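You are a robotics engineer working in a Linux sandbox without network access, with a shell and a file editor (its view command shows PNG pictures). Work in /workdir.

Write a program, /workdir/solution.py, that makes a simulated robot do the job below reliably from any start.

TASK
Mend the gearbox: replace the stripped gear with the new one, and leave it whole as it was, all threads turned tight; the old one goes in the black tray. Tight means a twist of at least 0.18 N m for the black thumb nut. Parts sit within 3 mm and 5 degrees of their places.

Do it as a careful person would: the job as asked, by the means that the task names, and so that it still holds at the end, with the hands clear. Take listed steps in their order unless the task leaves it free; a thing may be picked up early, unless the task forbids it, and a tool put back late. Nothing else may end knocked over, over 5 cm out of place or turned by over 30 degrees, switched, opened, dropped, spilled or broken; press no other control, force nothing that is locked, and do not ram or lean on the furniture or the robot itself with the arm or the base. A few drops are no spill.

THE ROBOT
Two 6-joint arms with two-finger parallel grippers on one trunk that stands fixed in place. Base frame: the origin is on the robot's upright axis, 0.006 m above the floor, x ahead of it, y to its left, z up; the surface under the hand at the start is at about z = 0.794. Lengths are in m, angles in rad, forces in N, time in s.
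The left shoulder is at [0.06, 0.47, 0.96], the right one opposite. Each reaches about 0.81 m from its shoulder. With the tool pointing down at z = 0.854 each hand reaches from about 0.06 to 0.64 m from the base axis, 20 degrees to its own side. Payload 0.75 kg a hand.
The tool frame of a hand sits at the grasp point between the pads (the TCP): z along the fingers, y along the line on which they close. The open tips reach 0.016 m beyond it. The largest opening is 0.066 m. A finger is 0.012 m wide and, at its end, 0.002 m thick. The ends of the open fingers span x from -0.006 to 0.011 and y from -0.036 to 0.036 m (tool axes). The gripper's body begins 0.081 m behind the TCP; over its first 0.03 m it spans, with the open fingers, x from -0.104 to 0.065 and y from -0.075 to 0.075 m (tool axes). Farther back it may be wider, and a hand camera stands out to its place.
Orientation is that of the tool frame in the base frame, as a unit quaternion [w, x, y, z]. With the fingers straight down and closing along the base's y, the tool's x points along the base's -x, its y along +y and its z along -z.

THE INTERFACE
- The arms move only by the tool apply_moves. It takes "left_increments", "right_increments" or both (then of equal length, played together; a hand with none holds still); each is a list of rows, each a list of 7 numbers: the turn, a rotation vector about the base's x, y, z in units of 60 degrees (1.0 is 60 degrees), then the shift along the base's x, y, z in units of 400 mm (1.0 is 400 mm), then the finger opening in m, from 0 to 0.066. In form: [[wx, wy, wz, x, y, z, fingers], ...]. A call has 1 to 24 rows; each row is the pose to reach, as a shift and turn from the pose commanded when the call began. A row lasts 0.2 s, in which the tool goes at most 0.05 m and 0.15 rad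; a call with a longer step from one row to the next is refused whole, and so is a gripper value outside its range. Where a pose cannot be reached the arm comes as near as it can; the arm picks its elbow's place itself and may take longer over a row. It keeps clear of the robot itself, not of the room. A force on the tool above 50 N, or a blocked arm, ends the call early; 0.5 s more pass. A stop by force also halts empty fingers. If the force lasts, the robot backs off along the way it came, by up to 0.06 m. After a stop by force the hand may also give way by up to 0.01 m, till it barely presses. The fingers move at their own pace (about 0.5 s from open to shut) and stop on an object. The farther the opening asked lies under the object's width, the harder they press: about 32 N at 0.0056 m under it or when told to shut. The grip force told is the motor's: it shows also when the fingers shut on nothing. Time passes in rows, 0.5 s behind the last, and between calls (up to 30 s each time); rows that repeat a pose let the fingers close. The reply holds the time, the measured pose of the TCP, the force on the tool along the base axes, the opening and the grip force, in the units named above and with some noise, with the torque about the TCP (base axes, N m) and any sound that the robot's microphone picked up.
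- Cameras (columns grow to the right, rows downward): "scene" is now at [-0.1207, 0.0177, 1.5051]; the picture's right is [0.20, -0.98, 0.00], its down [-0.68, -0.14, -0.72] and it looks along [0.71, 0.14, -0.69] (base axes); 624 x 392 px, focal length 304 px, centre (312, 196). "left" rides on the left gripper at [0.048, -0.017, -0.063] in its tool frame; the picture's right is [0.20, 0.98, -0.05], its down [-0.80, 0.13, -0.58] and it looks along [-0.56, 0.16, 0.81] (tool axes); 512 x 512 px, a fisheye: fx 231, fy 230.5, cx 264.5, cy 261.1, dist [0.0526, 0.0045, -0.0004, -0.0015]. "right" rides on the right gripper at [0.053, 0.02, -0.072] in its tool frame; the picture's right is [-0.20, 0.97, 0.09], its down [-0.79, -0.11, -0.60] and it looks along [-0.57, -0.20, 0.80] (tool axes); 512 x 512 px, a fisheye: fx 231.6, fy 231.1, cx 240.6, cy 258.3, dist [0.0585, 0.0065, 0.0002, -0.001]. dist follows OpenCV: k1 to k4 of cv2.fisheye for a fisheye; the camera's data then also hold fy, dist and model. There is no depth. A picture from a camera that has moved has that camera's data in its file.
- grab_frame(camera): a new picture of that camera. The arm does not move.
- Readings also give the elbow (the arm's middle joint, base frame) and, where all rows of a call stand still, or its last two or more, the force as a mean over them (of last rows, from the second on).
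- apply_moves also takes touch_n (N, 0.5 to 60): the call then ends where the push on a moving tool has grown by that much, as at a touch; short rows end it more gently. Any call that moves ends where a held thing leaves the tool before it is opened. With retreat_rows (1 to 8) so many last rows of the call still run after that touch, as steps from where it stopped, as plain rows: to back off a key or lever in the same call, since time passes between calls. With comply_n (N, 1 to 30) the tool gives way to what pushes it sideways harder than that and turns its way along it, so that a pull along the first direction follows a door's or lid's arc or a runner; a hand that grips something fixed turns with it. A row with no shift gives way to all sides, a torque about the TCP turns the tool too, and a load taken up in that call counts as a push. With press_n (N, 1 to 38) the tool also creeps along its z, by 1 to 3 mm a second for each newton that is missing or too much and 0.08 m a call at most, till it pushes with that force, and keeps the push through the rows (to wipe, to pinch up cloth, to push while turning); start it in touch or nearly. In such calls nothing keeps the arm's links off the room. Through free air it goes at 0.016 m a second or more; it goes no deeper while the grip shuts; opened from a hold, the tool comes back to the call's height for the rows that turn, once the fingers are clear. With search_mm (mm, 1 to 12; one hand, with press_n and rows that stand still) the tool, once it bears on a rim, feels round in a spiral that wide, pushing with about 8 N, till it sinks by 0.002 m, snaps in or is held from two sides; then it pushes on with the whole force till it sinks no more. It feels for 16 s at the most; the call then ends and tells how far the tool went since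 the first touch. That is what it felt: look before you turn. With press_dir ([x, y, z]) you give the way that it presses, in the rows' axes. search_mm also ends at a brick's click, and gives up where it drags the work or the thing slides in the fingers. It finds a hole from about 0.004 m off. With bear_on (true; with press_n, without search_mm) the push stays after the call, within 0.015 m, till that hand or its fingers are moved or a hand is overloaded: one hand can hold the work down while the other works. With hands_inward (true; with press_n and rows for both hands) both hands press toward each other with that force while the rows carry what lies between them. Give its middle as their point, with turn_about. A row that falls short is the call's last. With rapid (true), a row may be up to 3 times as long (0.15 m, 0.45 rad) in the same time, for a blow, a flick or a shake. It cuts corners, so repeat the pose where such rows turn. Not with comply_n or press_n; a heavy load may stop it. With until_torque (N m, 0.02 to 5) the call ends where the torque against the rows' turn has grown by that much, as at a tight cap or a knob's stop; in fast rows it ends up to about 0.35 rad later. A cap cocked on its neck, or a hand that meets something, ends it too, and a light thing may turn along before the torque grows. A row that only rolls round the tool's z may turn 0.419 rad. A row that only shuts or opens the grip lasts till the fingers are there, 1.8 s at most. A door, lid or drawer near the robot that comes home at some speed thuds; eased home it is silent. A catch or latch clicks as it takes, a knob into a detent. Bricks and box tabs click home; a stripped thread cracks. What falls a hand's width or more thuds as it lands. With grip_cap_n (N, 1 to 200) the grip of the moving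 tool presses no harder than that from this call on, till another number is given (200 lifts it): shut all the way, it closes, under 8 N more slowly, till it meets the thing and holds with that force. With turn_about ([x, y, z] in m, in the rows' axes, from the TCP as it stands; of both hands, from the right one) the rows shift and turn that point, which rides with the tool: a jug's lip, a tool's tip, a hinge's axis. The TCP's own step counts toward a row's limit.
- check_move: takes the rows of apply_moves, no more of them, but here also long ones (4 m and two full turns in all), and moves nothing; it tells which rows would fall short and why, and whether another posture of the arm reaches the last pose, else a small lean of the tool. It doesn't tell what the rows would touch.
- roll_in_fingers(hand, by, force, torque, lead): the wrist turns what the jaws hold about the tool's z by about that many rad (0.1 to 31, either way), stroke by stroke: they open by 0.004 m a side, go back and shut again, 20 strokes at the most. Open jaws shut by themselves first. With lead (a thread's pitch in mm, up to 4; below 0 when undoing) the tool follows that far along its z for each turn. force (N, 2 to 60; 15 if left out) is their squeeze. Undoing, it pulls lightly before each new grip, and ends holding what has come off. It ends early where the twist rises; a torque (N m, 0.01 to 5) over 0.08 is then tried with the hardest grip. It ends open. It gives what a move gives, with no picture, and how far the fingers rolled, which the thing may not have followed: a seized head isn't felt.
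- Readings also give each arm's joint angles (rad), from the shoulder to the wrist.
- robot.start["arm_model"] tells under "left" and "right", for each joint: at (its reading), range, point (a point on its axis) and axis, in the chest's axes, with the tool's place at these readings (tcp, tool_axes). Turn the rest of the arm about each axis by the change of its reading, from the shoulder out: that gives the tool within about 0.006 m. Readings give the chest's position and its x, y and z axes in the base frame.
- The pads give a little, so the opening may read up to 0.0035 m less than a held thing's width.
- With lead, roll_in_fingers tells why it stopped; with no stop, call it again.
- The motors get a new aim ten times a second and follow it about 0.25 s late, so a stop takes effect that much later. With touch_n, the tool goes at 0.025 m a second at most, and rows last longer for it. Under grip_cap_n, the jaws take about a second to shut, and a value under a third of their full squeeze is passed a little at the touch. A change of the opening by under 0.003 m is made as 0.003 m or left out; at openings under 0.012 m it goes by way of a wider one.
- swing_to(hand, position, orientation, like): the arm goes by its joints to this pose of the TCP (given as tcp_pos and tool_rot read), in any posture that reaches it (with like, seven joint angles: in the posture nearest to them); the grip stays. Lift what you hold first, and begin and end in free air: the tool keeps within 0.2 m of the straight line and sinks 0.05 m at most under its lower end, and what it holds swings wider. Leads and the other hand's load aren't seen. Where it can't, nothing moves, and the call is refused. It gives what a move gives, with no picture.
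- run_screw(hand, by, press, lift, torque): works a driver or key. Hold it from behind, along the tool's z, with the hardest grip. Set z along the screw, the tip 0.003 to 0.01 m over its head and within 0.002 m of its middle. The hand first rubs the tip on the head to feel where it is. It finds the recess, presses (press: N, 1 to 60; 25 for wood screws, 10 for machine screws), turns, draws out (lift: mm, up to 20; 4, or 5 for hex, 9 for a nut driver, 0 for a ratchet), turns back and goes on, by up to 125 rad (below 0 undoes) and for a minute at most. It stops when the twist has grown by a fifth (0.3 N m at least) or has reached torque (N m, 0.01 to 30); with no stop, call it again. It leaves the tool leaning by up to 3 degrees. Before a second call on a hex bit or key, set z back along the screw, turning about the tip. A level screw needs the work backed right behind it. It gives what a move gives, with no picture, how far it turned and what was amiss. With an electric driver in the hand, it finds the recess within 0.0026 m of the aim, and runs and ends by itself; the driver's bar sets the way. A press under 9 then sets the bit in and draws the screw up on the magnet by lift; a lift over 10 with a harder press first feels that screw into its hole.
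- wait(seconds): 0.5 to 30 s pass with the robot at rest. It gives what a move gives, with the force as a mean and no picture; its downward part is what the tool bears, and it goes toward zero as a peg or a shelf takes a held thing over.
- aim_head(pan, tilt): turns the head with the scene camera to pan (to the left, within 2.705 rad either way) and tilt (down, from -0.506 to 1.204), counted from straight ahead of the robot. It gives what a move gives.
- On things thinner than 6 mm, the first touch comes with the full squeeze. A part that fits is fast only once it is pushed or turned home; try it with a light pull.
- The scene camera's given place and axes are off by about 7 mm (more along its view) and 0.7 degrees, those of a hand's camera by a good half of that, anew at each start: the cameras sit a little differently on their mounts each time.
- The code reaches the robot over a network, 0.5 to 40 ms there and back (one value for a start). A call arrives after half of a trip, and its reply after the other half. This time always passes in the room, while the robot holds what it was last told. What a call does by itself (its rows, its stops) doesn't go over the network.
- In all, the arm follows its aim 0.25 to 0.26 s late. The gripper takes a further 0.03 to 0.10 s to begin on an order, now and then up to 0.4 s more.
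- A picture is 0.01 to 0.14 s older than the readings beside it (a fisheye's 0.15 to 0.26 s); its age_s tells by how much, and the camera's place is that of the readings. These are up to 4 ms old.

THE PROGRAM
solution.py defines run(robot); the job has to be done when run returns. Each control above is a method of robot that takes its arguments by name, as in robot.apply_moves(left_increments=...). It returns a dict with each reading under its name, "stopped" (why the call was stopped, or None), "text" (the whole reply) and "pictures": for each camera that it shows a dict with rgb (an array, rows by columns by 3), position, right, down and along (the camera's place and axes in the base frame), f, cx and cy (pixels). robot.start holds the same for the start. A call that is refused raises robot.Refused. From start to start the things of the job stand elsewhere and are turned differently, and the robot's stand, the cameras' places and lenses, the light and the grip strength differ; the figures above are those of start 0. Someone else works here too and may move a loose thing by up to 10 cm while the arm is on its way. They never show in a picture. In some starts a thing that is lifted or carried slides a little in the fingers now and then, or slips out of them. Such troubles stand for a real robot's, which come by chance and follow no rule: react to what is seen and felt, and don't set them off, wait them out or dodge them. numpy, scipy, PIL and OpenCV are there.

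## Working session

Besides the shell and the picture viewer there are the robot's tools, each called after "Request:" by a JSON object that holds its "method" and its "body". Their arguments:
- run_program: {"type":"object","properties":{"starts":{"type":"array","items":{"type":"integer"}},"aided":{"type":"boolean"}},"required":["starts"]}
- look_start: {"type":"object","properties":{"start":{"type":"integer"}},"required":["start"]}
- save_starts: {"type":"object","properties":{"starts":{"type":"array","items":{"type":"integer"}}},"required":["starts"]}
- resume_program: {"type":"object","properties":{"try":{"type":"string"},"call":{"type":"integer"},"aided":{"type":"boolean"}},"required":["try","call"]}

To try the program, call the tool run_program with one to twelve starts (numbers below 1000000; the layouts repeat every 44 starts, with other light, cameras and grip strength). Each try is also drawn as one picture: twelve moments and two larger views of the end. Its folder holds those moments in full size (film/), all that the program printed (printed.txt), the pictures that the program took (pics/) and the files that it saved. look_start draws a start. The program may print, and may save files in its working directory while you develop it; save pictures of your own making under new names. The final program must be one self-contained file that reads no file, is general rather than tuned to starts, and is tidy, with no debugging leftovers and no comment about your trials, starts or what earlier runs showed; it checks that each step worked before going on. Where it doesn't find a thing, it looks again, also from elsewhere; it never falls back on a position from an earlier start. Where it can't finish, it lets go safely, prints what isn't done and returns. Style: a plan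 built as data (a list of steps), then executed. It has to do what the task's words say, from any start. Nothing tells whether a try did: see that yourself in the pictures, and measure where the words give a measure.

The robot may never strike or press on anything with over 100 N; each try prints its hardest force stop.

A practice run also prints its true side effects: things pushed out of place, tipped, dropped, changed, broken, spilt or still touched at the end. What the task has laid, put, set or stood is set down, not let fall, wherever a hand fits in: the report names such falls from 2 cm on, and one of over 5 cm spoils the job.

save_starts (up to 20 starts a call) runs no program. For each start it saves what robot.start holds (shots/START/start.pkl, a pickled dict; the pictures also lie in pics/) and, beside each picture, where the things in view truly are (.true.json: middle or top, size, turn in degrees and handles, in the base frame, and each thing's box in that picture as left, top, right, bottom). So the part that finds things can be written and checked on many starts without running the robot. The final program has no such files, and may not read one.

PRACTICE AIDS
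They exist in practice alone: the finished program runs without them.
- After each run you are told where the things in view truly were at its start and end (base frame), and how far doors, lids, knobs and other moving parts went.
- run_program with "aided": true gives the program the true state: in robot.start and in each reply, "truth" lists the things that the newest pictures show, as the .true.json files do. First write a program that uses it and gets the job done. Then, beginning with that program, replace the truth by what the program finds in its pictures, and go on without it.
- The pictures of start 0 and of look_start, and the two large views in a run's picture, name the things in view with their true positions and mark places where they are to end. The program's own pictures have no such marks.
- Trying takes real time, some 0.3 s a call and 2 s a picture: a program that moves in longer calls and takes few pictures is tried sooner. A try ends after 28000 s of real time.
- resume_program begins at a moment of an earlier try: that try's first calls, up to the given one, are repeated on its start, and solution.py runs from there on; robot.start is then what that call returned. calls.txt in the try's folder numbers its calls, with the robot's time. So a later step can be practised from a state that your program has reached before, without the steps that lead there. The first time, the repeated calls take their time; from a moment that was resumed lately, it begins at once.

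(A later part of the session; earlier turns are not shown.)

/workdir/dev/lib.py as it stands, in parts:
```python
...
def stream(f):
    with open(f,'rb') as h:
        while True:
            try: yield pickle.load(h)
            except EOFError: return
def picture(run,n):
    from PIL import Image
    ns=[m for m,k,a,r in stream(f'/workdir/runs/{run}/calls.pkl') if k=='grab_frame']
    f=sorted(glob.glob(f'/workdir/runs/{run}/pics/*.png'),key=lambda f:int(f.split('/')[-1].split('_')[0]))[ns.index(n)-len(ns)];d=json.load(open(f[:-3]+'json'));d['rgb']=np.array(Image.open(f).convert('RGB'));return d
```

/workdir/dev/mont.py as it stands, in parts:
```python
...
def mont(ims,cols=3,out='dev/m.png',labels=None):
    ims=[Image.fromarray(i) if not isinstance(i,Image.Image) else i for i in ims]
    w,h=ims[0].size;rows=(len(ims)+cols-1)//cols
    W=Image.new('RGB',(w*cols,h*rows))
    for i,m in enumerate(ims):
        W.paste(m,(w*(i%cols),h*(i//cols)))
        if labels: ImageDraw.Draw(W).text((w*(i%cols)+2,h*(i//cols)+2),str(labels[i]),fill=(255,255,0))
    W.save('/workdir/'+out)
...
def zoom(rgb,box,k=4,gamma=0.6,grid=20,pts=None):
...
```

```bash
cd /workdir; cat src/f_world.py src/g_bench.py src/h_plan.py
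```

```text
# ---------------------------------------------------------------- what is where

PLAY = np.repeat([0.4 * MM, 0.004], 3)  # how far a free hand strays from its calibrated pose
STRAIN = np.repeat([1.5 * MM, 0.02], 3)  # the same for a hand that touches the gearbox
SLIDE = np.array([3 * MM, 3 * MM, 0, 0.04])  # how far a touch may move the gearbox
NEAR, FAR = (7, 4, 2, 2), (22, 14, 9, 5, 3, 2)  # pixels within which edges are sought, round by round
GOOD = 0.6  # the share of an outline that has to be found
BULK = [(0, (89, 41), 13), (0, (76, 31), 66), (89, (13, 15), 46)]  # the gearbox as blocks: x, halves, top
BASE_PATCH = ("grey", (0, 0, 10), (89, 41))
CLOSED_PATCHES = [BASE_PATCH, ("red", (0, 0, 52), (76, 29)), *[("black", (*stud, 64), (12, 12)) for stud in STUDS]]
OPEN_PATCHES = [BASE_PATCH, ("blue", (*SHAFTS[0], 22), (20, 20))]


class Part:
    """A loose thing. Its holder is None on the table, the world in the gearbox, or an arm."""

    def __init__(self, name, solids, patches, height, seat=(0, 0, 0), free=0, grip=(0, 0, 0), width=0, slack=None):
        self.name, self.solids, self.patches = name, solids, patches
        self.half, self.height = np.array(patches[0][2]) * MM, height * MM
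        self.round = self.half[0] == self.half[1]
        self.seat = level(np.array(seat) * MM)
        self.free = free * MM  # the lift that frees it from its seat
        self.grip, self.width = np.array(grip) * MM, width * MM  # where the fingertips go, and how far apart
        self.slack = slack  # how loosely it sits in its seat
        self.holder, self.local = None, None
        self.booked = None  # the place on the table that is kept for it


def gear_part(name, paint, pinion, seat):
    patches = [(paint, (0, 0, 6), (20, 20)), ("black", (0, 0, 18), (2.5, 2.5))]
    return Part(name, gear(pinion, paint), patches, 18, seat, 46 - seat[2], (0, 0, 9), 2 * pinion)


class World:
    """The gearbox's pose and size and the arms' errors, estimated together, and where the parts are."""

    def __init__(self, robot):
        self.state = np.r_[0.4, 0.0, 0.8, 0.0, 1.0, np.zeros(36)]
        self.covariance = np.diag(np.r_[0.02, 0.02, 0.015, 0.1, 0.05, np.zeros(36)] ** 2)
        self.slots = {}
        for side, first in (("left", 5), ("right", 23)):
            arm = Arm(robot, side, self.state[first:first + 18])
            self.slots[arm] = np.arange(first, first + 18)
            offsets = np.linalg.inv(np.eye(6) / 0.06 ** 2 + arm.jacobian[:3].T @ arm.jacobian[:3] / 0.006 ** 2)
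            self.covariance[first:first + 12, first:first + 12] = block_diag(
                offsets, np.diag(np.repeat([0.6 * MM, 0.008], 3) ** 2))
        self.arms = list(self.slots)
        self.nuts = [Part(f"{name} nut", NUT, [("black", (0, 0, 11), (12.5, 12.5))], 14, (*stud, 52), 7, (0, 0, 4), 25)
                     for name, stud in zip(("first", "second"), STUDS)]
        self.cover = Part("cover", COVER, [("red", (0, 0, 5), (76, 29))], 5, (0, 0, 47), 12, (0, 0, -5), 58,
                          [0.7 * MM, 0.7 * MM, 0.1 * MM, 0.002, 0.002, 0.01])
        self.rod = Part("rod", ROD, [("orange", (-3, 0, 9), (46, 5)), ("black", (43, 0, 9), (3, 5))], 11,
                        (55.5, -9.3, 35), 11, (-14, 0, 3), 10, [3 * MM, 0.5 * MM, 0.2 * MM, 0.01, 0.01, 0.02])
        self.green = gear_part("green gear", "green", 9.8, (*SHAFTS[2], 28))
        self.old = gear_part("stripped gear", "ivory", 7.9, (*SHAFTS[1], 21))
        self.new = gear_part("new gear", "ivory", 7.9, (*SHAFTS[1], 21))
        self.bin = Part("black tray", BLACK_TRAY, [("black", (0, 0, 18), (48.5, 48.4))], 24)
        self.spares = Part("white tray", WHITE_TRAY, [("white", (0, 0, 7), (48.5, 48.4))], 10)
        for part in (*self.nuts, self.cover, self.rod, self.green, self.old):
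            part.holder, part.local = self, part.seat
        self.trays = [self.bin, self.spares]
        self.parts = [*self.nuts, self.cover, self.rod, self.green, self.old, self.new]

    @property
    def box(self):
        return level(self.state[:3], self.state[3])

    @property
    def table(self):
        return self.state[2]

    @property
    def size(self):
        return self.state[4]

    def seat(self, part):
        return self.box @ sized(part.seat, self.size)

    def pose(self, part):
        if part.holder is self:
            return self.box @ sized(part.local, self.size)
        return part.holder.pose @ part.local if part.holder else part.local

    def assign(self, part, holder, pose=None):
        """Notes what holds a part, and its pose if that is new."""
        pose = self.pose(part) if pose is None else pose
        if holder is self:
            pose = sized(inv(self.box) @ pose, 1 / self.size)
        elif holder:
            pose = inv(holder.pose) @ pose
        part.holder, part.local = holder, pose

    def room(self, points, ignore=()):
        """How far points are from the gearbox and from the things on the table."""
        blocks = [(part.local, part.half, part.height) for part in self.parts + self.trays
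                  if part.holder is None and part.local is not None and part not in ignore]
        blocks += [(part.booked, part.half, 0) for part in self.parts if part.booked is not None and part not in ignore]
        if self not in ignore:
            blocks += [(self.box @ level((x * MM * self.size, 0, 0)), np.array(half) * MM, top * MM)
                       for x, half, top in BULK]
        room = np.full(points.shape[:-1], 1.0)
        for pose, half, top in blocks:
            local = apply(inv(pose), points)
            room = np.minimum(room, np.maximum(outside(local, half * self.size), local[..., 2] - top * self.size))
        return room

    def loosen(self, spread=SLIDE):
        """Allows for the gearbox having moved."""
        self.covariance[:4, :4] += np.diag(spread ** 2)

    def fit_box(self, arm, shot, reaches, guess=None):
        """Fits the gearbox and the arm's errors to a hand picture, without taking the result over."""
        known, before = np.r_[:5, self.slots[arm]], self.state.copy()
        whiten = np.linalg.inv(np.linalg.cholesky(self.covariance[np.ix_(known, known)]))
        gain = self.covariance[:, known] @ whiten.T
        matched = [p for p in self.parts if p.holder is self and p not in self.nuts]
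        loose = [p for p in matched if p.slack]
        matched = loose if self.cover in matched else matched
        others = [p for p in self.parts if p.holder in (self, arm) and p not in matched]

        def scene(x):
            self.state[:] = before + gain @ x[:len(known)]
            eye = inv(arm.pose_at(shot.angles) @ arm.mount)
            moves = dict(zip(loose, map(nudge, x[len(known):].reshape(-1, 6))))
            things = [(BODY, scaled(eye @ self.box, self.size))]
            things += [(p.solids, scaled(eye @ self.pose(p) @ moves.get(p, np.eye(4)), self.size))
                       for p in matched + others]
            things += fingers(arm.mount, shot.opening)
            self.state[:] = before
            return [(shot.view, things, 1 + len(matched))]

        spread = np.concatenate([np.ones(len(known)), *[p.slack for p in loose]])
        start = np.zeros(len(spread))
        if guess is not None:
            start[:len(known)] = whiten[:, :4] @ gap(guess, self.box)[[0, 1, 2, 5]]
        fit = Fit(scene, spread, reaches, start)
        fit.gain, fit.surprise = gain, norm(fit.x[:len(known)])
        note("box", arm.side, reaches[0], fit.count, round(fit.share, 2), round(fit.surprise, 1), (gain @ fit.x[:len(known)])[:5] * 1000, fit=fit)
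        return fit

    def track(self, arm, shot, play=PLAY, search=False):
        """Updates all that a hand picture of the gearbox tells; False if it does not show it there."""
        slots = self.slots[arm]
        arm.play[:] = self.covariance[slots[12:]] = self.covariance[:, slots[12:]] = 0
        self.covariance[slots, slots] += np.r_[np.full(6, 2e-4), np.zeros(6), play] ** 2
        fits = [self.fit_box(arm, shot, NEAR)]
        if search:
            patches = CLOSED_PATCHES if self.cover.holder is self else OPEN_PATCHES
            guesses = self.guesses(arm, shot, patches, self.box[:3, 3], 0.13)[:1]
            guesses += [guess @ level((0, 0, 0), np.pi) for guess in guesses]
            fits += [self.fit_box(arm, shot, FAR, guess) for guess in guesses]
        elif fits[0].share < 0.75 and fits[0].count > 60:
            fits.append(self.fit_box(arm, shot, FAR))
        fit = max(fits, key=lambda fit: fit.share - 0.005 * fit.surprise)
        if fit.share < GOOD or fit.surprise > 12:
            return False
        count = fit.gain.shape[1]
        self.state += fit.gain @ fit.x[:count]
        self.covariance -= fit.gain @ (np.eye(count) - fit.covariance[:count, :count]) @ fit.gain.T
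        return True

    def guesses(self, arm, shot, patches, centre, half):
        return likely_poses(shot.view, arm.pose_at(shot.angles) @ arm.mount, patches, centre, half, self.size,
                            fingers(arm.mount, shot.opening))

    def locate(self, arm, shot, part, guesses, spread, reaches=NEAR):
        """The pose, near one of the guesses, at which a hand picture shows a part; None if it does not."""
        eye = inv(arm.pose_at(shot.angles) @ arm.mount)
        others = [(p.solids, scaled(eye @ self.pose(p), self.size)) for p in self.parts if p.holder and p is not part]
        others += [(BODY, scaled(eye @ self.box, self.size)), *fingers(arm.mount, shot.opening)]
        best, found = GOOD * (0.6 if part is self.new else 1), None
        for guess in guesses:
            def scene(x, guess=guess):
                return [(shot.view, [(part.solids, scaled(eye @ guess @ nudge(x), self.size)), *others], 1)]

            fit = Fit(scene, spread, reaches)
            note("part", part.name, fit.count, round(fit.share, 2), fit.x * 1000, fit=fit)
            if fit.share > best:
                best, found = fit.share, guess @ nudge(fit.x)
            if best > 0.88:
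                break
        return found


class Bench:
    """A map of the bench from an overview: where its bare top is, and where something may stand."""

    CELL, HALF = 4 * MM, 0.6

    def __init__(self, view, camera, world):
        self.eye = camera[:3, 3]
        self.points, rgb, seen = top_view(view, camera, world.box[:3, 3], self.HALF, self.CELL)
        things = [(BODY, world.box)] + [(part.solids, world.pose(part)) for part in world.parts + world.trays
                                        if part.local is not None]
        things = [(solids, scaled(inv(camera) @ pose, world.size)) for solids, pose in things]
        known = hidden(things, apply(inv(camera), self.points.reshape(-1, 3))).reshape(seen.shape)
        known = ndimage.binary_dilation(known, iterations=3)
        r, g, b = np.moveaxis(np.log(cv2.medianBlur(rgb, 3) + 12.0), -1, 0)
        tone = np.dstack([r - g, g - b, 0.15 * g])
        tone -= np.median(tone[ndimage.binary_dilation(known, iterations=6) & ~known], 0)
        bare = seen & ~known & (norm(tone * [1.5, 1, 1]) < 0.2)
        mat = seen & ~known & ndimage.binary_closing(tone[..., 0] < -0.25, iterations=2)
        bare |= known & (ndimage.distance_transform_edt(~bare) < ndimage.distance_transform_edt(~mat))
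        clutter = ndimage.binary_opening(~(bare | mat | known), iterations=3)
        bare = ndimage.binary_opening(ndimage.binary_closing(bare, iterations=2), iterations=3)
        regions = ndimage.label(bare)[0]
        bare = regions == np.bincount(regions[known & bare], minlength=2)[1:].argmax() + 1
        bare &= np.roll(bare, 5, 0)  # the front face looks like the top
        self.from_clutter, self.from_edge = self.depth(~clutter), self.depth(bare)

    def depth(self, mask):
        return (ndimage.distance_transform_edt(mask) - ndimage.distance_transform_edt(~mask)) * self.CELL

    def lookup(self, grid, points):
        cells = np.clip(np.rint((points - self.points[0, 0]) / self.CELL).astype(int), 0, len(grid) - 1)
        return grid[cells[..., 0], cells[..., 1]]

    def inside(self, points):
        """How far points lie within the bare top."""
        return self.lookup(self.from_edge, points)

    def room(self, points):
        """How far points are from unknown things: those leave the top hidden both below and behind."""
        rays = points - self.eye
        behind = self.eye + rays * (self.points[0, 0, 2] - self.eye[2]) / rays[..., 2:]
        return np.maximum(self.lookup(self.from_clutter, points), self.lookup(self.from_clutter, behind))


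# ---------------------------------------------------------------- choosing grips and places

TIP = 16 * MM  # from the TCP to the fingertips
AJAR = 14 * MM  # how much wider than a part the jaws open
AWKWARD = 10.0  # the cost of a pose at one of its limits
LEANS = (0, -0.1, 0.1, -0.2, 0.2, -0.3, 0.3, -0.4, 0.4, -0.5, 0.5)
ALL_ROUND = np.arange(24) * np.pi / 12
LENGTHWISE = np.add.outer([0, np.pi], [0, -0.25, 0.25, -0.5, 0.5]).ravel()

Stands = namedtuple("Stands", "poses costs ignore")  # poses that a part might take, and what it may touch there
Choice = namedtuple("Choice", "cost arm grip source target")


def ramp(value, easy, limit):
    """A cost that grows from nothing at easy to AWKWARD at limit."""
    return AWKWARD * np.maximum((value - easy) / (limit - easy), 0) ** 3


def turned(pose, yaws):
    return np.array([pose @ level((0, 0, 0), yaw) for yaw in yaws])


def spread_out(poses, points):
    """The points in each of the poses."""
    return points @ poses[:, :3, :3].transpose(0, 2, 1) + poses[:, None, :3, 3]


def bearing(vectors):
    return np.arctan2(vectors[..., 1], vectors[..., 0])


def rim(half):
    """Points round an oblong, or round a circle if its halves are equal."""
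    points = np.array([(x, y, 0) for x in np.linspace(-1, 1, 7) for y in (-1, 0, 1) if y or abs(x) == 1])
    return unit(points) * half[0] if half[0] == half[1] else points * np.r_[half, 0]


def hand_points(arm, opening):
    """Points that bound the hand, in tool axes: fingers, body and camera."""
    sections = [(-4, 11, 2, 16), (-10, 15, 12, -7), (-17, 21, 22, -29), (-30, 40, 26, -50)]
    points = [(x, side * (opening / MM / 2 + y), z) for *xs, y, z in sections for x in xs for side in (1, -1)]
    points += [(x, y, -81) for x in (-104, -20, 65) for y in (-75, 0, 75)]
    points += [arm.mount[:3, 3] / MM + (x, y, 8) for x in (-15, 20) for y in (-20, 20)]
    return np.array(points) * MM


class Planner:
    """Chooses the arm, the grip and the place for a part."""

    def __init__(self, world, bench):
        self.world, self.bench = world, bench

    def best(self, arm, stands, grip=np.eye(4), opening=WIDE):
        """The cost and pose of the stand that the arm serves best with this grip."""
        tools = stands.poses @ grip
        wrists = tools[:, :3, 3] - arm.hand_length * tools[:, :3, 2] - arm.shoulder
        rolls = abs(wrap(bearing(-tools[:, :3, 0]) - bearing(wrists)))
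        costs = stands.costs + ramp(norm(wrists + 0.02 * UP), 0.54, 0.595) + ramp(rolls, 2.3, 2.85) + 0.05 * rolls
        few = np.argsort(costs)[:300]
        points = spread_out(tools[few], hand_points(arm, opening))
        costs = costs[few] + ramp(self.world.room(points, stands.ignore).min(1), 0.025, 0.002)
        costs += ramp(self.bench.room(points).min(1), 0.04, -0.004)
        return costs.min(), stands.poses[few[costs.argmin()]]

    def opening(self, part):
        return min(part.width * self.world.size + AJAR, WIDE)

    def grip(self, part, turn=0.0, lean=0.0):
        """The tool's pose in a part's axes. A nut lies on the wrist's axis, the rest in the middle of the pads."""
        pad = np.array([0 if part in self.world.nuts else 2.5 * MM, 0, TIP])
        tips = part.grip * self.world.size + UP * abs(lean) * 4 * MM
        return pointing_down(tips, turn) @ frame(rot((0, lean, 0))) @ frame(None, -pad)

    def choose(self, part, targets):
        """The best way to take a part from where it is to one of the targets."""
        sources, best = self.present(part), None
        for lean in LEANS[:1] if part in self.world.nuts else LEANS:
            for arm in self.world.arms:
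                for turn in (0,) if part.round else (0, np.pi):
                    grip = self.grip(part, turn, lean)
                    cost, source = self.best(arm, sources, grip, self.opening(part))
                    cost += ramp(abs(lean), -0.2, 0.42 if self.world in (*sources.ignore, *targets.ignore) else 0.7)
                    if best is None or cost < best.cost:
                        more, target = self.best(arm, targets, grip, self.opening(part))
                        if best is None or cost + more < best.cost:
                            best = Choice(cost + more, arm, grip, source, target)
        return best

    def present(self, part):
        """A part where it is."""
        world, pose = self.world, self.world.pose(part)
        if part.holder is world:
            return self.seat(part, frame(world.box[:3, :3], pose[:3, 3]) if part.round else pose)
        around = [tray for tray in world.trays if outside(apply(inv(tray.local), pose[:3, 3]), tray.half) < 0]
        return Stands(turned(pose, ALL_ROUND if part.round else [0]), 0.0, (part, *around))

    def seat(self, part, pose=None):
        """A part in the gearbox. The jaws close across it, clear of the other shafts."""
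        yaws = ALL_ROUND if part in self.world.nuts else LENGTHWISE if part.round else np.zeros(1)
        costs = 0.0 if part in self.world.nuts else 4 * np.sin(yaws) ** 2
        return Stands(turned(self.world.seat(part) if pose is None else pose, yaws), costs, (part, self.world))

    def tray(self, part):
        """A part on the floor of the black tray."""
        places = np.array([(x, y, 4) for x in (-10, 0, 10) for y in (-10, 0, 10)]) * MM
        poses = np.concatenate([turned(self.world.bin.local @ level(place), ALL_ROUND) for place in places])
        return Stands(poses, np.repeat(100 * norm(places[:, :2]), len(ALL_ROUND)), (part, self.world.bin))

    def aside(self, part, taker=None):
        """A part on the bare table near the gearbox, if need be where another arm can take it."""
        world, steps = self.world, np.arange(-0.32, 0.33, 0.0125)
        places = world.box[:3, 3] + [(x, y, 0) for x in steps for y in steps]
        places = places[np.minimum(self.bench.inside(places), world.room(places, (part,))) > part.half.min()]
        if not len(places):
            raise Failure(f"there is no room on the table for the {part.name}")
        poses = np.tile(turned(np.eye(4), ALL_ROUND), (len(places), 1, 1))
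        poses[:, :3, 3] = places = np.repeat(places, len(ALL_ROUND), 0)
        points = spread_out(poses, rim(part.half * world.size))
        costs = ramp(self.bench.inside(points).min(1), 0.035, -0.004) + 8 * norm(places - world.box[:3, 3])
        costs += ramp(world.room(points, (part,)).min(1), 0.045, 0.008)
        if taker:
            costs += 60 * np.maximum(norm((places - taker.shoulder)[:, :2]) - 0.52, 0)
        return Stands(poses, costs - costs.min(), (part,))

    def book(self):
        """Keeps a place on the table for each part that is laid aside, the most demanding first."""
        world = self.world
        for part in (world.cover, *world.nuts, world.rod, world.green):
            choice = self.choose(part, self.aside(part))
            part.booked = choice.target
            note("booked", part.name, choice.arm.side, round(choice.cost, 1), choice.target[:3, 3] * 1000)

    def viewpoint(self, arm, target, distance, turn=0.0, lean=0.0):
        """The cost and tool pose of a view of target from above, with the wrist near this turn and lean."""
        eye, out = arm.mount[:3, 3], unit((target - arm.shoulder) * [1, 1, 0])
        aside = np.cross(out, UP)
        options = [(far, twist, tip) for far in (0, 0.03, 0.06) for twist in wrap(ALL_ROUND)
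                   for tip in np.arange(-0.4, 0.8, 0.1)]
        tools = []
        for far, twist, tip in options:
            tool = frame(rot(aside * tip) @ rot(UP * (bearing(out) + twist)) @ DOWN)
            tools.append(shifted(tool, target - apply(tool, eye + (distance + far) * unit([0.025, 0, TIP] - eye))))
        tools, (far, twist, tip) = np.array(tools), np.transpose(options)
        costs = 20 * far + (twist - turn) ** 2 + 15 * (tip - lean) ** 2
        costs += ramp(tools[:, 2, 3] - self.world.table, 0.125, 0.11)
        return self.best(arm, Stands(tools, costs, ()))
```

```bash
cd /workdir; cat src/i_job.py; cat dev/exp6.py dev/note.py dev/g.sh dev/show.py dev/lib.py dev/ed.py
```

```text
# ---------------------------------------------------------------- the work

CROSSING = 0.115  # the TCP's height over the table at which hand and load clear the gearbox
LYING = np.array([5 * MM, 5 * MM, 1.5 * MM, 0.005, 0.005, 0.08])  # how far a part may be off: on the table,
HELD = np.array([2 * MM, 0.3 * MM, 2 * MM, 0.012, 0.08, 0.012])  # in the fingers,
THREADED = np.array([0.4 * MM, 0.4 * MM, 3 * MM, 0.01, 0.01, 1e-4])  # and on a stud or shaft
STROKE = 2.9  # the wrist rolls this far to either side


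class Mishap(Exception):
    """Something went wrong that another attempt may put right."""


class Job:
    """The skills that the plan's steps use."""

    def __init__(self, robot):
        self.robot, self.world = robot, World(robot)
        self.planner = None

    # ------------------------------------------------------------ getting about

    def nearest(self, position):
        return min(self.world.arms, key=lambda arm: norm(arm.shoulder - position))

    def raised(self, pose):
        return shifted(pose, UP * max(self.world.table + CROSSING - pose[2, 3], 0))

    def rise(self, arm):
        if arm.pose[2, 3] < self.world.table + CROSSING - 5 * MM:
            arm.go(self.raised(arm.pose), pace=0.02)

    def travel(self, arm, goal):
        """Goes up, across and down to goal, with the other arm at rest; the hand turns where it has room."""
        for other in self.world.arms:
            if other is not arm:
                self.rise(other)
                other.rest()
        middle = arm.shoulder + 0.85 * (self.world.box[:3, 3] - arm.shoulder)

        def carried(pose, place):
            turn = bearing(place - arm.shoulder) - bearing(pose[:3, 3] - arm.shoulder)
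            return frame(rot(UP * turn) @ pose[:3, :3], (*place[:2], pose[2, 3]))

        end = self.raised(goal)
        arm.unfold(shifted(carried(end, middle), 0.04 * UP))
        self.rise(arm)
        arm.play[:] = 0
        start = arm.pose
        places = np.array([(start[:3, 3] + end[:3, 3]) / 2, start[:3, 3], end[:3, 3], (*middle[:2], end[2, 3])])
        sweep = 0.13 * np.column_stack([np.cos(ALL_ROUND), np.sin(ALL_ROUND), 0 * ALL_ROUND]) + 0.08 * UP
        place = places[np.minimum(self.planner.bench.room(places[:, None] + sweep).min(1), 0.02).argmax()]
        arm.go(carried(start, place), carried(end, place), end)
        if end[2, 3] > goal[2, 3] + MM:
            arm.go(goal, pace=0.02)

    # ------------------------------------------------------------ looking

    def look(self, arm, play=PLAY):
        shot = arm.snap()
        self.tracked = self.world.track(arm, shot, play)
        note("look", self.tracked, truth=self.world)
        return shot

    def refine(self, arm, shot, part, spread, reaches=NEAR):
        """Takes a part's pose from a picture that shows it about where it is expected; False if it does not."""
        spread = np.r_[spread[:5], 1e-4 if part.round else spread[5]]
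        pose = self.world.locate(arm, shot, part, [self.world.pose(part)], spread, reaches)
        if pose is not None:
            self.world.assign(part, part.holder, pose)
        return pose is not None

    def spot(self, arm, shot, part, radius=0.13):
        """Seeks a lying part in a picture, near where it was; False if it is not there."""
        world = self.world
        guesses = world.guesses(arm, shot, part.patches, part.local[:3, 3], radius)[:3]
        if part in (world.cover, world.rod):
            guesses = [pose for guess in guesses for pose in turned(guess, (0, np.pi))]
        spread = LYING * [1, 1, 8 if part in world.trays else 2, 1, 1, 1]
        pose = world.locate(arm, shot, part, guesses, spread, (8, 5, 3, 2))
        if pose is not None:
            world.assign(part, None, pose)
        return pose is not None

    def calibrate(self, arm):
        """Learns an arm's errors from pictures of the gearbox from several sides."""
        world, shots = self.world, []
        for distance, turn, lean in ((0.22, 0, 0.2), (0.17, -1.7, 0.1), (0.17, 1.7, 0.1), (0.16, 0, 0.5), (0.14, 0, 0)):
            self.travel(arm, self.planner.viewpoint(arm, world.box[:3, 3] + 0.04 * UP, distance, turn, lean)[1])
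            shots.append(arm.snap())
            if len(shots) < 4:
                arm.calibrate([arm.first, *shots])
            note("track", world.track(arm, shots[-1], search=len(shots) == 1), truth=world)
        note("offsets", arm.offset * 1000, arm.bend * 1000)

    def inspect(self, part):
        """Looks for a lying part with the hand that can do so best."""
        target = part.local[:3, 3] + 0.01 * UP
        views = {arm: self.planner.viewpoint(arm, target, 0.19) for arm in self.world.arms}
        arm = min(views, key=lambda arm: views[arm][0] + arm.resting)
        self.travel(arm, views[arm][1])
        shot = self.look(arm)
        if not self.spot(arm, shot, part):
            raise Failure(f"the {part.name} is not to be seen")
        return arm, shot

    def check_hold(self, arm, part, play=PLAY):
        """Sees how a part sits in the fingers."""
        local = part.local
        side = np.sign(local[1, 1])
        part.local = frame(rot(np.cross(local[:3, 1], (0, side, 0))) @ local[:3, :3], local[:3, 3] * [1, 0, 1])
        shot = arm.snap()
        if arm.opening < 0.5 * part.width or not self.refine(arm, shot, part, HELD):
            raise Mishap(f"the {part.name} slipped")
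        self.tracked = self.world.track(arm, shot, play)
        note("hold", arm.opening, part.local[:3, 3] * 1000, rotvec(DOWN @ part.local[:3, :3]) * 1000, self.tracked, truth=self.world)

    # ------------------------------------------------------------ taking and putting

    def pick(self, part, choice):
        """Grips a part and lifts it clear."""
        world, arm = self.world, choice.arm
        world.assign(part, part.holder, choice.source)
        seated = part.holder is world
        spread = (part.slack or THREADED) if seated else LYING

        def goal(height):
            return shifted(world.pose(part) @ choice.grip, UP * height)

        top = (part.height - part.grip[2]) * world.size
        arm.jaws = self.planner.opening(part)
        self.travel(arm, goal(top + 0.03))
        for height, tolerance in ((top + 5 * MM, 1.0 * MM), (0, 1.0 * MM)):
            if not self.refine(arm, self.look(arm), part, spread):
                raise Mishap(f"the {part.name} is not where it was")
            arm.reach(goal(height), tolerance, length=0 if part.round else 0.03)
        arm.grip(0, 25)
        world.assign(part, arm)
        if seated:
            world.loosen()
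        self.check_hold(arm, part, STRAIN)
        arm.go(shifted(arm.pose, UP * (part.free * world.size * seated + 8 * MM)), pace=0.004)
        if seated:
            world.loosen()
        self.check_hold(arm, part)

    def release(self, arm, part, holder):
        """Takes the strain off a part that has landed, opens the jaws and draws the hand up."""
        self.world.assign(part, holder)
        arm.follow([arm.angles] * 2)
        arm.grip(self.planner.opening(part))
        arm.go(shifted(arm.pose, UP * (part.height - part.grip[2] + 12 * MM)), pace=0.008)

    def set_down(self, arm, part, stands):
        """Puts a held part down on one of the stands."""
        world = self.world
        target = self.planner.best(arm, stands, inv(part.local), self.planner.opening(part))[1]
        self.travel(arm, shifted(target, 0.03 * UP) @ inv(part.local))
        self.check_hold(arm, part)
        goal = target @ inv(part.local)
        arm.go(shifted(goal, 2 * MM * UP), pace=0.008)
        if not arm.land(goal[2, 3] - 0.012):
            raise Mishap(f"nothing bears the {part.name}")
        note("landed", gap(goal, arm.pose) * 1000)
        self.release(arm, part, None)
        part.local, part.booked = level(part.local[:3, 3], yaw_of(part.local)), None
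        if not self.refine(arm, self.look(arm), part, LYING):
            raise Mishap(f"the {part.name} is not where it was put")

    def insert(self, arm, part):
        """Lowers a held part onto its shaft, studs or guide, down to its seat."""
        world = self.world
        target = self.planner.best(arm, self.planner.seat(part), inv(part.local), self.planner.opening(part))[1]
        target = inv(world.box) @ target
        mouth, length = part.free * world.size, 0 if part.round else 0.7 * part.half[0]

        def goal(height):
            return shifted(world.box @ target, UP * height) @ inv(part.local)

        def height():
            return (world.pose(part) - world.seat(part))[2, 3]

        self.travel(arm, goal(mouth + 0.025))
        self.check_hold(arm, part)
        for attempt in range(5):
            arm.reach(goal(mouth + 4 * MM), 1.5 * MM, point=part.local[:3, 3], length=length)
            self.check_hold(arm, part)
            arm.trim(goal(mouth), 0.5 * MM, part.local[:3, 3], length, landing=True)
            if arm.land(goal(mouth - 3 * MM)[2, 3]):
                note("blocked", height() * 1000, gap(goal(0), arm.pose) * 1000)
                arm.wiggle(0.018, 0.03 * (not part.round))
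            note("entered", height() * 1000, gap(goal(0), arm.pose) * 1000)
            if height() < mouth - 2.5 * MM:
                arm.go(goal(0), pace=0.004)
                arm.land(goal(-4 * MM)[2, 3])
                note("down", height() * 1000, gap(goal(0), arm.pose) * 1000)
                if height() > MM:
                    arm.wiggle(0.015, 0.03 * (not part.round))
                    arm.land(goal(-4 * MM)[2, 3])
            world.loosen()
            self.check_hold(arm, part, STRAIN)
            note("seen", height() * 1000, gap(goal(0), arm.pose) * 1000)
            if height() < 1.2 * MM:
                return
            arm.go(shifted(arm.pose, UP * (mouth + 4 * MM - height())), pace=0.004)
        raise Failure(f"the {part.name} does not go into its seat")

    def bring(self, part, place):
        """Takes a part to its seat, the tray or aside; by way of the table where no arm reaches both."""
        world, planner = self.world, self.planner
        for _ in range(4):
            stands = place(planner, part)
            choice = planner.choose(part, stands)
            direct = choice.cost < AWKWARD or place is Planner.aside
            note("choice", part.name, choice.arm.side, choice.cost, rotvec(choice.grip[:3, :3] @ DOWN), choice.target[:3, 3] * 1000)
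            if not direct:
                stands = planner.aside(part, self.nearest(stands.poses[0, :3, 3]))
                choice = planner.choose(part, stands)
                note("relay", part.name, choice.arm.side, choice.cost, rotvec(choice.grip[:3, :3] @ DOWN), choice.target[:3, 3] * 1000)
            self.pick(part, choice)
            if direct and place is Planner.seat:
                self.insert(choice.arm, part)
                self.release(choice.arm, part, world)
                part.local = part.seat
                world.loosen()
                self.refine(choice.arm, self.look(choice.arm), part, np.maximum(part.slack or 0, THREADED))
                note("seated", gap(part.local, part.seat) * 1000)
            else:
                self.set_down(choice.arm, part, stands)
            if direct:
                return
        raise Failure(f"no arm can take the {part.name} there")

    # ------------------------------------------------------------ nuts

    def raised_by(self, nut):
        """How far a nut stands above its seat."""
        return (self.world.pose(nut) - self.world.seat(nut))[2, 3]

    def watch(self, arm, nut):
        """How far a gripped nut stands above its seat, by a new picture."""
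        self.world.loosen()
        self.check_hold(arm, nut, STRAIN)
        note("nut", round(self.raised_by(nut) * 1000, 2), arm.opening, arm.lag * 1000)
        return self.raised_by(nut)

    def seize(self, arm, nut, roll, force):
        """Grips a nut on its stud afresh, with the wrist rolled to this angle."""
        world = self.world
        place = world.seat(nut)[:3, 3] + UP * self.raised_by(nut)
        world.assign(nut, world, level(place))
        arm.jaws = self.planner.opening(nut)
        arm.follow([arm.angles] * 3)
        arm.roll(roll)
        arm.reach(arm.upright(place + self.planner.grip(nut)[:3, 3]), 0.8 * MM, 1.5 * MM)
        arm.grip(0, force)
        if abs(arm.opening - nut.width * world.size) > 4 * MM:
            raise Mishap(f"the fingers missed the {nut.name}")
        world.assign(nut, arm, level(place, yaw_of(arm.pose) + np.pi))

    def straddle(self, arm, nut):
        """Brings the open fingers down on both sides of a nut on its stud."""
        world = self.world
        grip = self.planner.grip(nut)
        arm.jaws = self.planner.opening(nut)
        world.assign(nut, world, self.planner.best(arm, self.planner.present(nut), grip, arm.jaws)[1])
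        self.travel(arm, shifted(world.pose(nut) @ grip, 0.03 * UP))
        if not self.refine(arm, self.look(arm), nut, THREADED):
            raise Mishap(f"the {nut.name} is not where it was")
        arm.go(shifted(world.pose(nut) @ grip, 2 * MM * UP), pace=0.012)

    def unscrew(self, nut):
        """Turns a nut off its stud and lays it aside."""
        world = self.world
        arm = self.nearest(world.seat(nut)[:3, 3])
        self.straddle(arm, nut)
        top = nut.free * world.size
        for stroke in range(16):
            self.seize(arm, nut, -STROKE * arm.undoing, 12 if stroke else 200)
            if not stroke:
                arm.push(8)
                arm.roll((0.8 - STROKE) * arm.undoing)
            arm.push(0)
            arm.roll(STROKE * arm.undoing)
            if self.watch(arm, nut) > top - 2 * MM:
                arm.push(-1)
                if self.watch(arm, nut) > top + MM:
                    break
        else:
            raise Failure(f"the {nut.name} does not come off")
        arm.grip(0, 25)
        arm.go(shifted(arm.pose, 0.01 * UP), pace=0.005)
        self.check_hold(arm, nut)
        self.set_down(arm, nut, self.planner.aside(nut))


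def survey(job):
    w=job.world;robot=job.robot
    for a in w.arms:a.rest()
    robot.aim_head(pan=0,tilt=.95);v=View(robot.grab_frame(camera='scene')['pictures']['scene'])
    def tp(n):t=_T[n];return level((*t['centre'][:2],.8),np.radians(t['yaw']))
    g=tp('gearbox');w.state[:4]=*g[:3,3],yaw_of(g);w.bin.local=tp('black tray');w.spares.local=tp('white spares tray')
    G=min(likely_poses(v,v.pose,CLOSED_PATCHES,g[:3,3],.06)[:1],key=lambda p:norm(p[:3,3]-g[:3,3]))
    job.planner=Planner(w,Bench(v,shifted(v.pose,g[:3,3]-G[:3,3]),w))
    for a in sorted(w.arms,key=lambda a:norm(a.shoulder-g[:3,3])):
        job.calibrate(a)
    for t in w.trays:
        t.local[2,3]=w.table;arm,shot=job.inspect(t);note(t.name,t.local[:3,3]*1000,np.degrees(yaw_of(t.local)));tr('tray')
    w.new.local=shifted(w.spares.local,UP*.004);w.new.local[2,3]=w.table+.004
    note('new',job.spot(arm,shot,w.new,.06),w.new.local[:3,3]*1000);tr('new');job.planner.book()
STEPS=[survey,lambda j:j.unscrew(j.world.nuts[0]),lambda j:j.unscrew(j.world.nuts[1]),
 lambda j:j.bring(j.world.cover,Planner.aside),lambda j:j.bring(j.world.rod,Planner.aside),lambda j:j.bring(j.world.green,Planner.aside),
 lambda j:j.bring(j.world.old,Planner.tray),lambda j:j.bring(j.world.new,Planner.seat),lambda j:j.bring(j.world.green,Planner.seat),
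 lambda j:j.bring(j.world.rod,Planner.seat),lambda j:j.bring(j.world.cover,Planner.seat)]
def run(robot):
    robot=Spy(robot)
    job,i=restore(robot) if robot.start['t']>0 else (Job(robot),0)
    for i in range(i,len(STEPS)):
        try:STEPS[i](job)
        except (Mishap,Failure) as e:print(i,e);return
        save(job,i+1)
import pickle,os,time as _time
np.set_printoptions(precision=1,suppress=True,linewidth=200)
_LOG=[];_T={};_TN=[None]
_NAMES={'cover':'red gearbox cover','rod':'orange pusher rod','white tray':'white spares tray'}
def note(*a,fit=None,truth=None):
    a=list(a)
    if fit is not None:
        view,things,_=fit.scene(fit.x)[0];pts=[]
        for (s,pose),(P,E,N,W) in zip(things,fit.matches[0]):
            p=view.project(apply(pose,P));pts.append(np.c_[p,(abs(((p-E)*N).sum(1))<1.2)&(W>.2)])
        with open('fits.pkl','ab') as f: pickle.dump((Spy.n,a[:2],np.vstack(pts).astype('f4'),[t[1] for t in things]),f)
    if truth is not None and _TN[0]:
        for t in _TN[0]:
            if t['name']=='gearbox' and 'centre' in t: a+=['TRUE box',t['centre'],t['yaw'],t['tilt'],'err',(truth.state[:2]-t['centre'][:2])*1000,round((truth.table-t['foot_top_z'][0])*1000,1),round(np.degrees(wrap(truth.state[3]))-t['yaw'],1),round(truth.size,3)]
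    with open('log.txt','a') as f: print(f'[{Spy.n}]',*a,file=f)
def tr(*names):
    note('TRUTH',[(t['name'],t['centre'],t['foot_top_z'],t['yaw'],t['tilt']) for t in _TN[0] or [] if 'centre' in t and any(n in t['name'] for n in names)])
class Spy:
    n=0
    def __init__(s,r): s.r=r;s.start=r.start;s.Refused=r.Refused;s.last=r.start;s.see(r.start)
    def see(s,r):
        _TN[0]=r.get('truth');_T.update({t['name']:t for t in r.get('truth') or [] if 'centre' in t})
    def __getattr__(s,k):
        def f(**a):
            r=getattr(s.r,k)(**a);Spy.n+=1
            if k=='grab_frame': s.see(r)
            else:
                s.last=r
                ex=[l for l in r['text'].split('\n') if not l.startswith(('t:','left_','right_','chest','head ','left joints allow','right joints allow','stops so far','stopped in row'))]
                if ex or r['stopped']: note('REPLY',k,r['stopped'],ex)
            with open('calls.pkl','ab') as fh: pickle.dump((Spy.n,k,a,{x:y for x,y in r.items() if x!='pictures'}),fh)
            return r
        return f
_ARM=('aim','sag','band','jaws','resting','bracket','told','angles','opening','jacobian','flicked')
def save(job,i):
    w=job.world
    for a in w.arms:a.take(job.robot.wait(seconds=.5)) if a is w.arms[0] else a.take(w.arms[0].reply)
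    def h(p): return None if p.holder is None else 'w' if p.holder is w else w.arms.index(p.holder)
    d=dict(i=i,n=Spy.n,start=job.robot.start,state=w.state.copy(),cov=w.covariance,arms=[{k:getattr(a,k) for k in _ARM} for a in w.arms],
        parts=[(h(p),p.local,p.seat) for p in w.parts+w.trays],bench=job.planner.bench.__dict__ if job.planner else None,T=_T,
        job={k:v for k,v in job.__dict__.items() if isinstance(v,(np.ndarray,float,int,bool))})
    pickle.dump(d,open(f'ck{i}.pkl','wb'));note('CHECKPOINT',i,'call',Spy.n,'t',w.arms[0].reply['t'],'cpu',round(_time.process_time()))
def restore(robot):
    """the checkpoint whose time is that of robot.start, from the run named in /workdir/dev/resume.txt"""
    run,i=open('/workdir/dev/resume.txt').read().split();d=pickle.load(open(f'/workdir/runs/{run}/ck{i}.pkl','rb'))
    now=robot.start;robot.start=d['start'];job=Job(robot);w=job.world;Spy.n=d['n'];_T.update(d['T'])
    w.state[:]=d['state'];w.covariance=d['cov'];job.__dict__.update(d['job'])
    for a,v in zip(w.arms,d['arms']):a.__dict__.update(v);a.take(now)
    for p,(h,l,s) in zip(w.parts+w.trays,d['parts']):p.holder=None if h is None else w if h=='w' else w.arms[h];p.local=l
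    b=Bench.__new__(Bench);b.__dict__.update(d['bench']);job.planner=Planner(w,b)
    return job,d['i']
#!/bin/bash
# g.sh run 'pattern' [width]
grep -E "^\[[0-9]+\] ($2)" /workdir/runs/$1/log.txt | sed 's/TRUE box//; s/  */ /g; s/\[ /[/g' | cut -c1-${3:-120}
"""show.py run n1 n2 ... [z=crop size] : pictures with the fitted points"""
from lib import *
run=sys.argv[1];ns=[int(a) for a in sys.argv[2:] if a.isdigit()];crop=([int(a[2:]) for a in sys.argv if a.startswith('z=')]+[512])[0]
F=list(stream(f'/workdir/runs/{run}/fits.pkl'));ims=[]
for n in ns:
    last={tuple(a):p for m,a,p,*_ in sorted((f for f in F if f[0]==n),key=lambda f:f[2][:,2].sum())};pts=[];c=np.array([256,256])
    for a,p in last.items():
        if 'raw' not in sys.argv:pts+=[(p[p[:,2]>0,:2],(0,255,0) if a[0]=='box' else (0,255,255)),(p[p[:,2]==0,:2],(255,0,255))]
        if a[0]=='part' and len(p):c=p[:,:2].mean(0)
    rgb=picture(run,n)['rgb']
    if rgb.shape[0]!=512:rgb=np.pad(rgb,((0,120),(0,0),(0,0)))[:,56:568]
    c=np.clip(c.astype(int),crop//2,512-crop//2);ims.append(zoom(rgb,(*(c-crop//2),*(c+crop//2)),400/crop,.75,0,pts))
mont(ims,min(4,len(ims)),labels=ns)
import sys,glob,pickle,json
sys.path.insert(0,'/workdir/dev')
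for _f in sorted(glob.glob('/workdir/src/[a-y]_*.py')): exec(compile(open(_f).read(),_f,'exec'))
from mont import mont,zoom
np.set_printoptions(precision=2,suppress=True,linewidth=200)
def toolpose(r,h):
    q=r[h+'_tool_rot'];return frame(Rotation.from_quat([*q[1:],q[0]]).as_matrix(),r[h+'_tcp_pos'])
def start(s): return pickle.load(open(f'/workdir/shots/{s}/start.pkl','rb'))
def truth(s):
    T={}
    for c in ['scene','left','right']:
        for t in json.load(open(f'/workdir/shots/{s}/pics/000_{c}.true.json'))['things']:
            if 'centre' in t: T[t['name']]=t
    return T
def draw(fit,k=0,box=None,z=2,gamma=0.7,grid=0):
    view,things,_=fit.scene(fit.x)[k];pts=[];allp=[]
    for (s,pose),(P,E,N,W) in zip(things,fit.matches[k]):
        p=view.project(apply(pose,P));m=abs(((p-E)*N).sum(1));ok=(m<1.2)&(W>.2)
        pts+=[(p[ok],(0,255,0)),(p[~ok],(255,0,255))];allp.append(p)
    if box is None: box=(0,0,512,512)
    if isinstance(box,int):
        a=np.vstack(allp);c=np.clip(((a.min(0)+a.max(0))/2 if len(a) else np.array([256,256])).astype(int),box//2,512-box//2);box=(c[0]-box//2,c[1]-box//2,c[0]+box//2,c[1]+box//2)
    return zoom(view.rgb,box,z,gamma,grid,pts)
FITS=[]
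def note(*a,fit=None):
    print(*a)
    if fit: FITS.append(fit)
class Fake:
    def __init__(s,st):s.start=st
def load(run):
    L,P,(st,ex)=pickle.load(open(f'/workdir/runs/{run}/log.pkl','rb'));return L,{n:r for n,c,l,r in P},st,ex
def stream(f):
    with open(f,'rb') as h:
        while True:
            try: yield pickle.load(h)
            except EOFError: return
def picture(run,n):
    from PIL import Image
    ns=[m for m,k,a,r in stream(f'/workdir/runs/{run}/calls.pkl') if k=='grab_frame']
    f=sorted(glob.glob(f'/workdir/runs/{run}/pics/*.png'),key=lambda f:int(f.split('/')[-1].split('_')[0]))[ns.index(n)-len(ns)];d=json.load(open(f[:-3]+'json'));d['rgb']=np.array(Image.open(f).convert('RGB'));return d
def edit(p,*pairs):
    p='/workdir/'+p;s=open(p).read()
    for a,b in pairs:
        assert a in s,(p,a)
        s=s.replace(a,b)
    open(p,'w').write(s)
def between(p,a,b,new):
    p='/workdir/'+p;s=open(p).read();i=s.index(a);j=s.index(b,i+1) if b else len(s)
    open(p,'w').write(s[:i]+new+s[j:])
```

```bash
cd /workdir; dev/g.sh 016_start21 'CHECK'; dev/g.sh 016_start21 'part rod|hold' 110 | awk -F'[][]' '$2>280 && $2<345'; dev/g.sh 016_start35 'part rod' 110; ls runs/016_start21 runs/016_start21/film
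```

```text
[50] CHECKPOINT 1 call 50 t 87.4 cpu 7
[138] CHECKPOINT 2 call 138 t 211.6 cpu 10
[247] CHECKPOINT 3 call 247 t 359.4 cpu 14
[282] CHECKPOINT 4 call 282 t 400.4 cpu 16
[315] CHECKPOINT 5 call 315 t 441.5 cpu 18
[348] CHECKPOINT 6 call 348 t 477.6 cpu 19
[379] CHECKPOINT 7 call 379 t 512.8 cpu 19
[472] CHECKPOINT 8 call 472 t 625.7 cpu 21
[287] part rod 93 0.98 [-1.9 -0.5 -0. 4.5 0.3 -3.5]
[292] part rod 124 0.95 [-0.1 -0.1 -0.1 -5.3 -1.1 1.2]
[297] part rod 128 0.91 [-0.5 0.1 -1.2 -1.1 18.8 1.3]
[297] hold 0.0154 [14.2 -0.1 20. ] [30.2 1.7 -3140.2] True [0.368, 0.091, 0.82] -104.0 0 err [1.5 0.7] 3.2 0.1
[300] part rod 118 0.94 [0.6 0. -1.1 3.8 -0.2 -1.5]
[300] hold 0.009 [14.8 -0. 21.1] [-29.9 6. 3140. ] True [0.367, 0.092, 0.82] -104.0 0 err [1.7 0.7] 3.2 -0.2 0
[306] part rod 114 0.9 [-0.7 -0.1 -0.3 -0.6 6.9 -4.4]
[306] hold 0.0087 [14.1 0.1 21.4] [-40.7 -1. 3137. ] True [0.367, 0.092, 0.82] -104.0 0 err [1.6 0.6] 3.2 -0.1
[314] part rod 126 0.88 [-0.7 0.4 -0.2 -4.7 3.1 3.1]
[331] hold 0.0168 [4.4 -0.1 21.3] [4.9 0. -0. ] True [0.367, 0.092, 0.82] -104.0 0 err [1.5 0.9] 3.0 -0.1 0.96
[334] hold 0.0168 [4.1 -0. 21.6] [5.3 5.4 -0. ] True [0.367, 0.092, 0.82] -104.0 0 err [1.3 1.1] 3.0 -0.1 0.96
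[339] hold 0.0168 [4.1 -0.2 21.6] [-5.3 5.2 0. ] False [0.367, 0.092, 0.82] -104.0 0 err [1.3 1.1] 3.0 -0.1 0.
[329] part rod 100 0.98 [-0.8 0.3 -0.1 13.5 -4.8 -9.7]
[335] part rod 128 0.97 [-0.1 -0.1 -0.2 -1.1 2.1 7. ]
[343] part rod 95 0.89 [-0.1 -0.3 -1.4 1.1 27.5 -2.9]
[346] part rod 116 0.89 [-0.1 -0.5 0. -1.4 -5.5 2.5]
[351] part rod 105 0.09 [1. -0. 0.3 -0.6 -1.6 1. ]
runs/016_start21:
calls.pkl
calls.txt
ck1.pkl
ck2.pkl
ck3.pkl
ck4.pkl
ck5.pkl
ck6.pkl
ck7.pkl
ck8.pkl
film
film.png
fits.pkl
log.txt
pics
printed.txt
solution.py

runs/016_start21/film:
00_0s.png
01_29s.png
02_70s.png
03_94s.png
04_133s.png
05_187s.png
06_267s.png
07_369s.png
08_510s.png
09_597s.png
10_699s.png
11_783s.png
```

```bash
cd /workdir/dev; cat > tmp.py <<'E'
from lib import *
ims=[]
for n in (287,292,297,329,343,351):
    rgb=picture('016_start21',n)['rgb'];ims.append(zoom(rgb,(96,96,416,416),1.6,.75,0,[]))
mont(ims,3)
E
python3 tmp.py && echo ok
```

```text
Traceback (most recent call last):
  File "/workdir/dev/tmp.py", line 4, in <module>
    rgb=picture('016_start21',n)['rgb'];ims.append(zoom(rgb,(96,96,416,416),1.6,.75,0,[]))
        ~~~~~~~^^^^^^^^^^^^^^^^^
  File "/workdir/dev/lib.py", line 40, in picture
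    f=sorted(glob.glob(f'/workdir/runs/{run}/pics/*.png'),key=lambda f:int(f.split('/')[-1].split('_')[0]))[ns.index(n)-len(ns)];d=json.load(open(f[:-3]+'json'));d['rgb']=np.array(Image.open(f).convert('RGB'));return d
                                                                                                            ~~~~~~~~^^^
ValueError: 329 is not in list
```

View /workdir/dev/m.png

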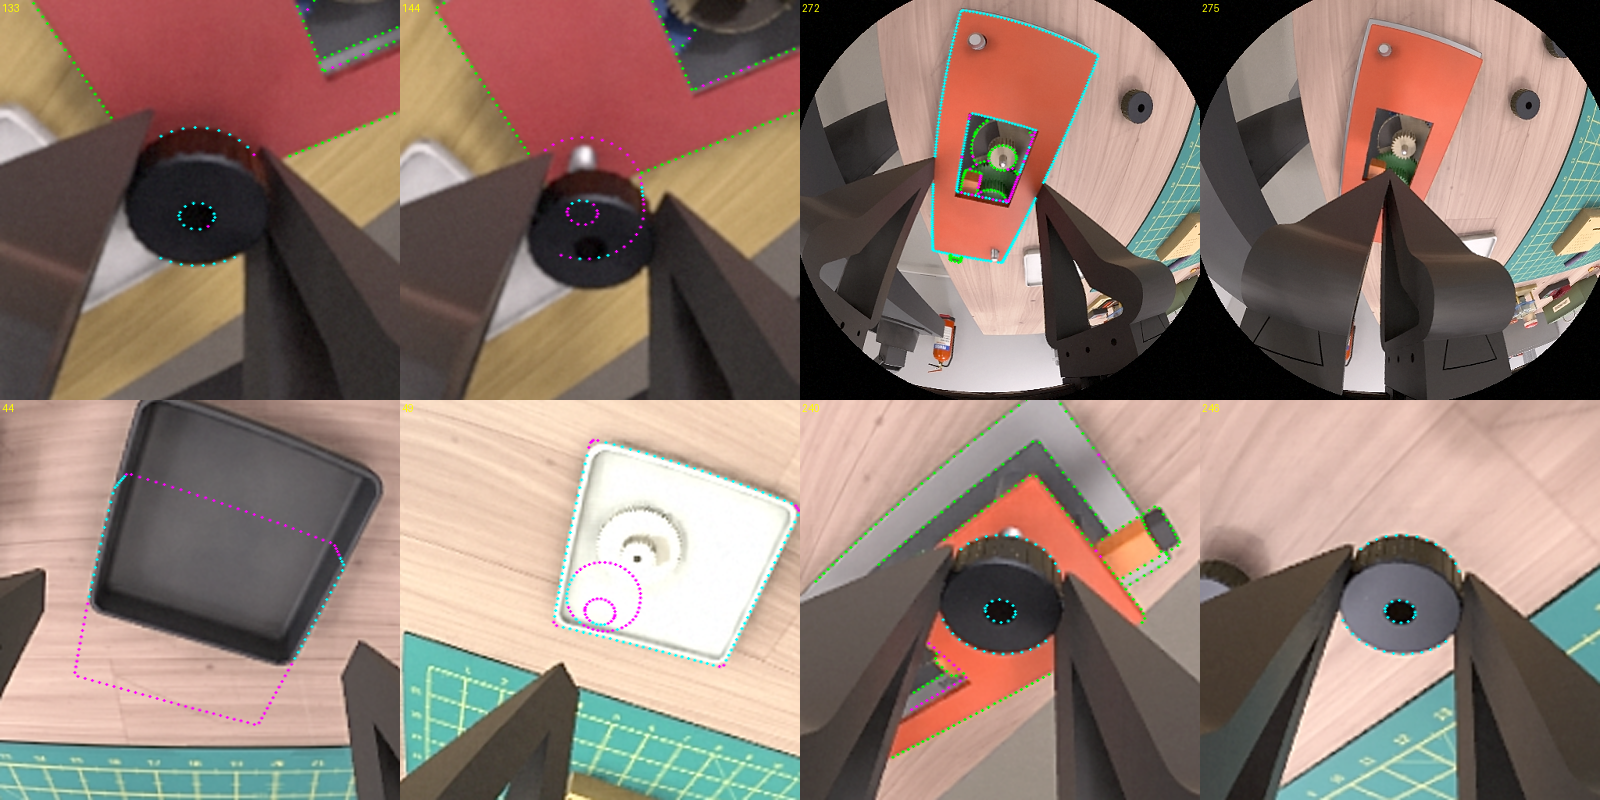

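```bash
cd /workdir/dev; cat > tmp.py <<'E'
from lib import *
ims=[]
for r,n in (('21',287),('21',292),('21',300),('35',329),('35',343),('21',321)):
    ns=[m for m,k,a,_ in stream(f'/workdir/runs/016_start{r}/calls.pkl') if k=='grab_frame'];n=min(ns,key=lambda m:abs(m-n))
    rgb=picture('016_start'+r,n)['rgb'];ims.append(zoom(rgb,(96,76,416,396),1.6,.7,0,[]))
mont(ims,3)
E
python3 tmp.py && echo ok
```

```text
ok
```

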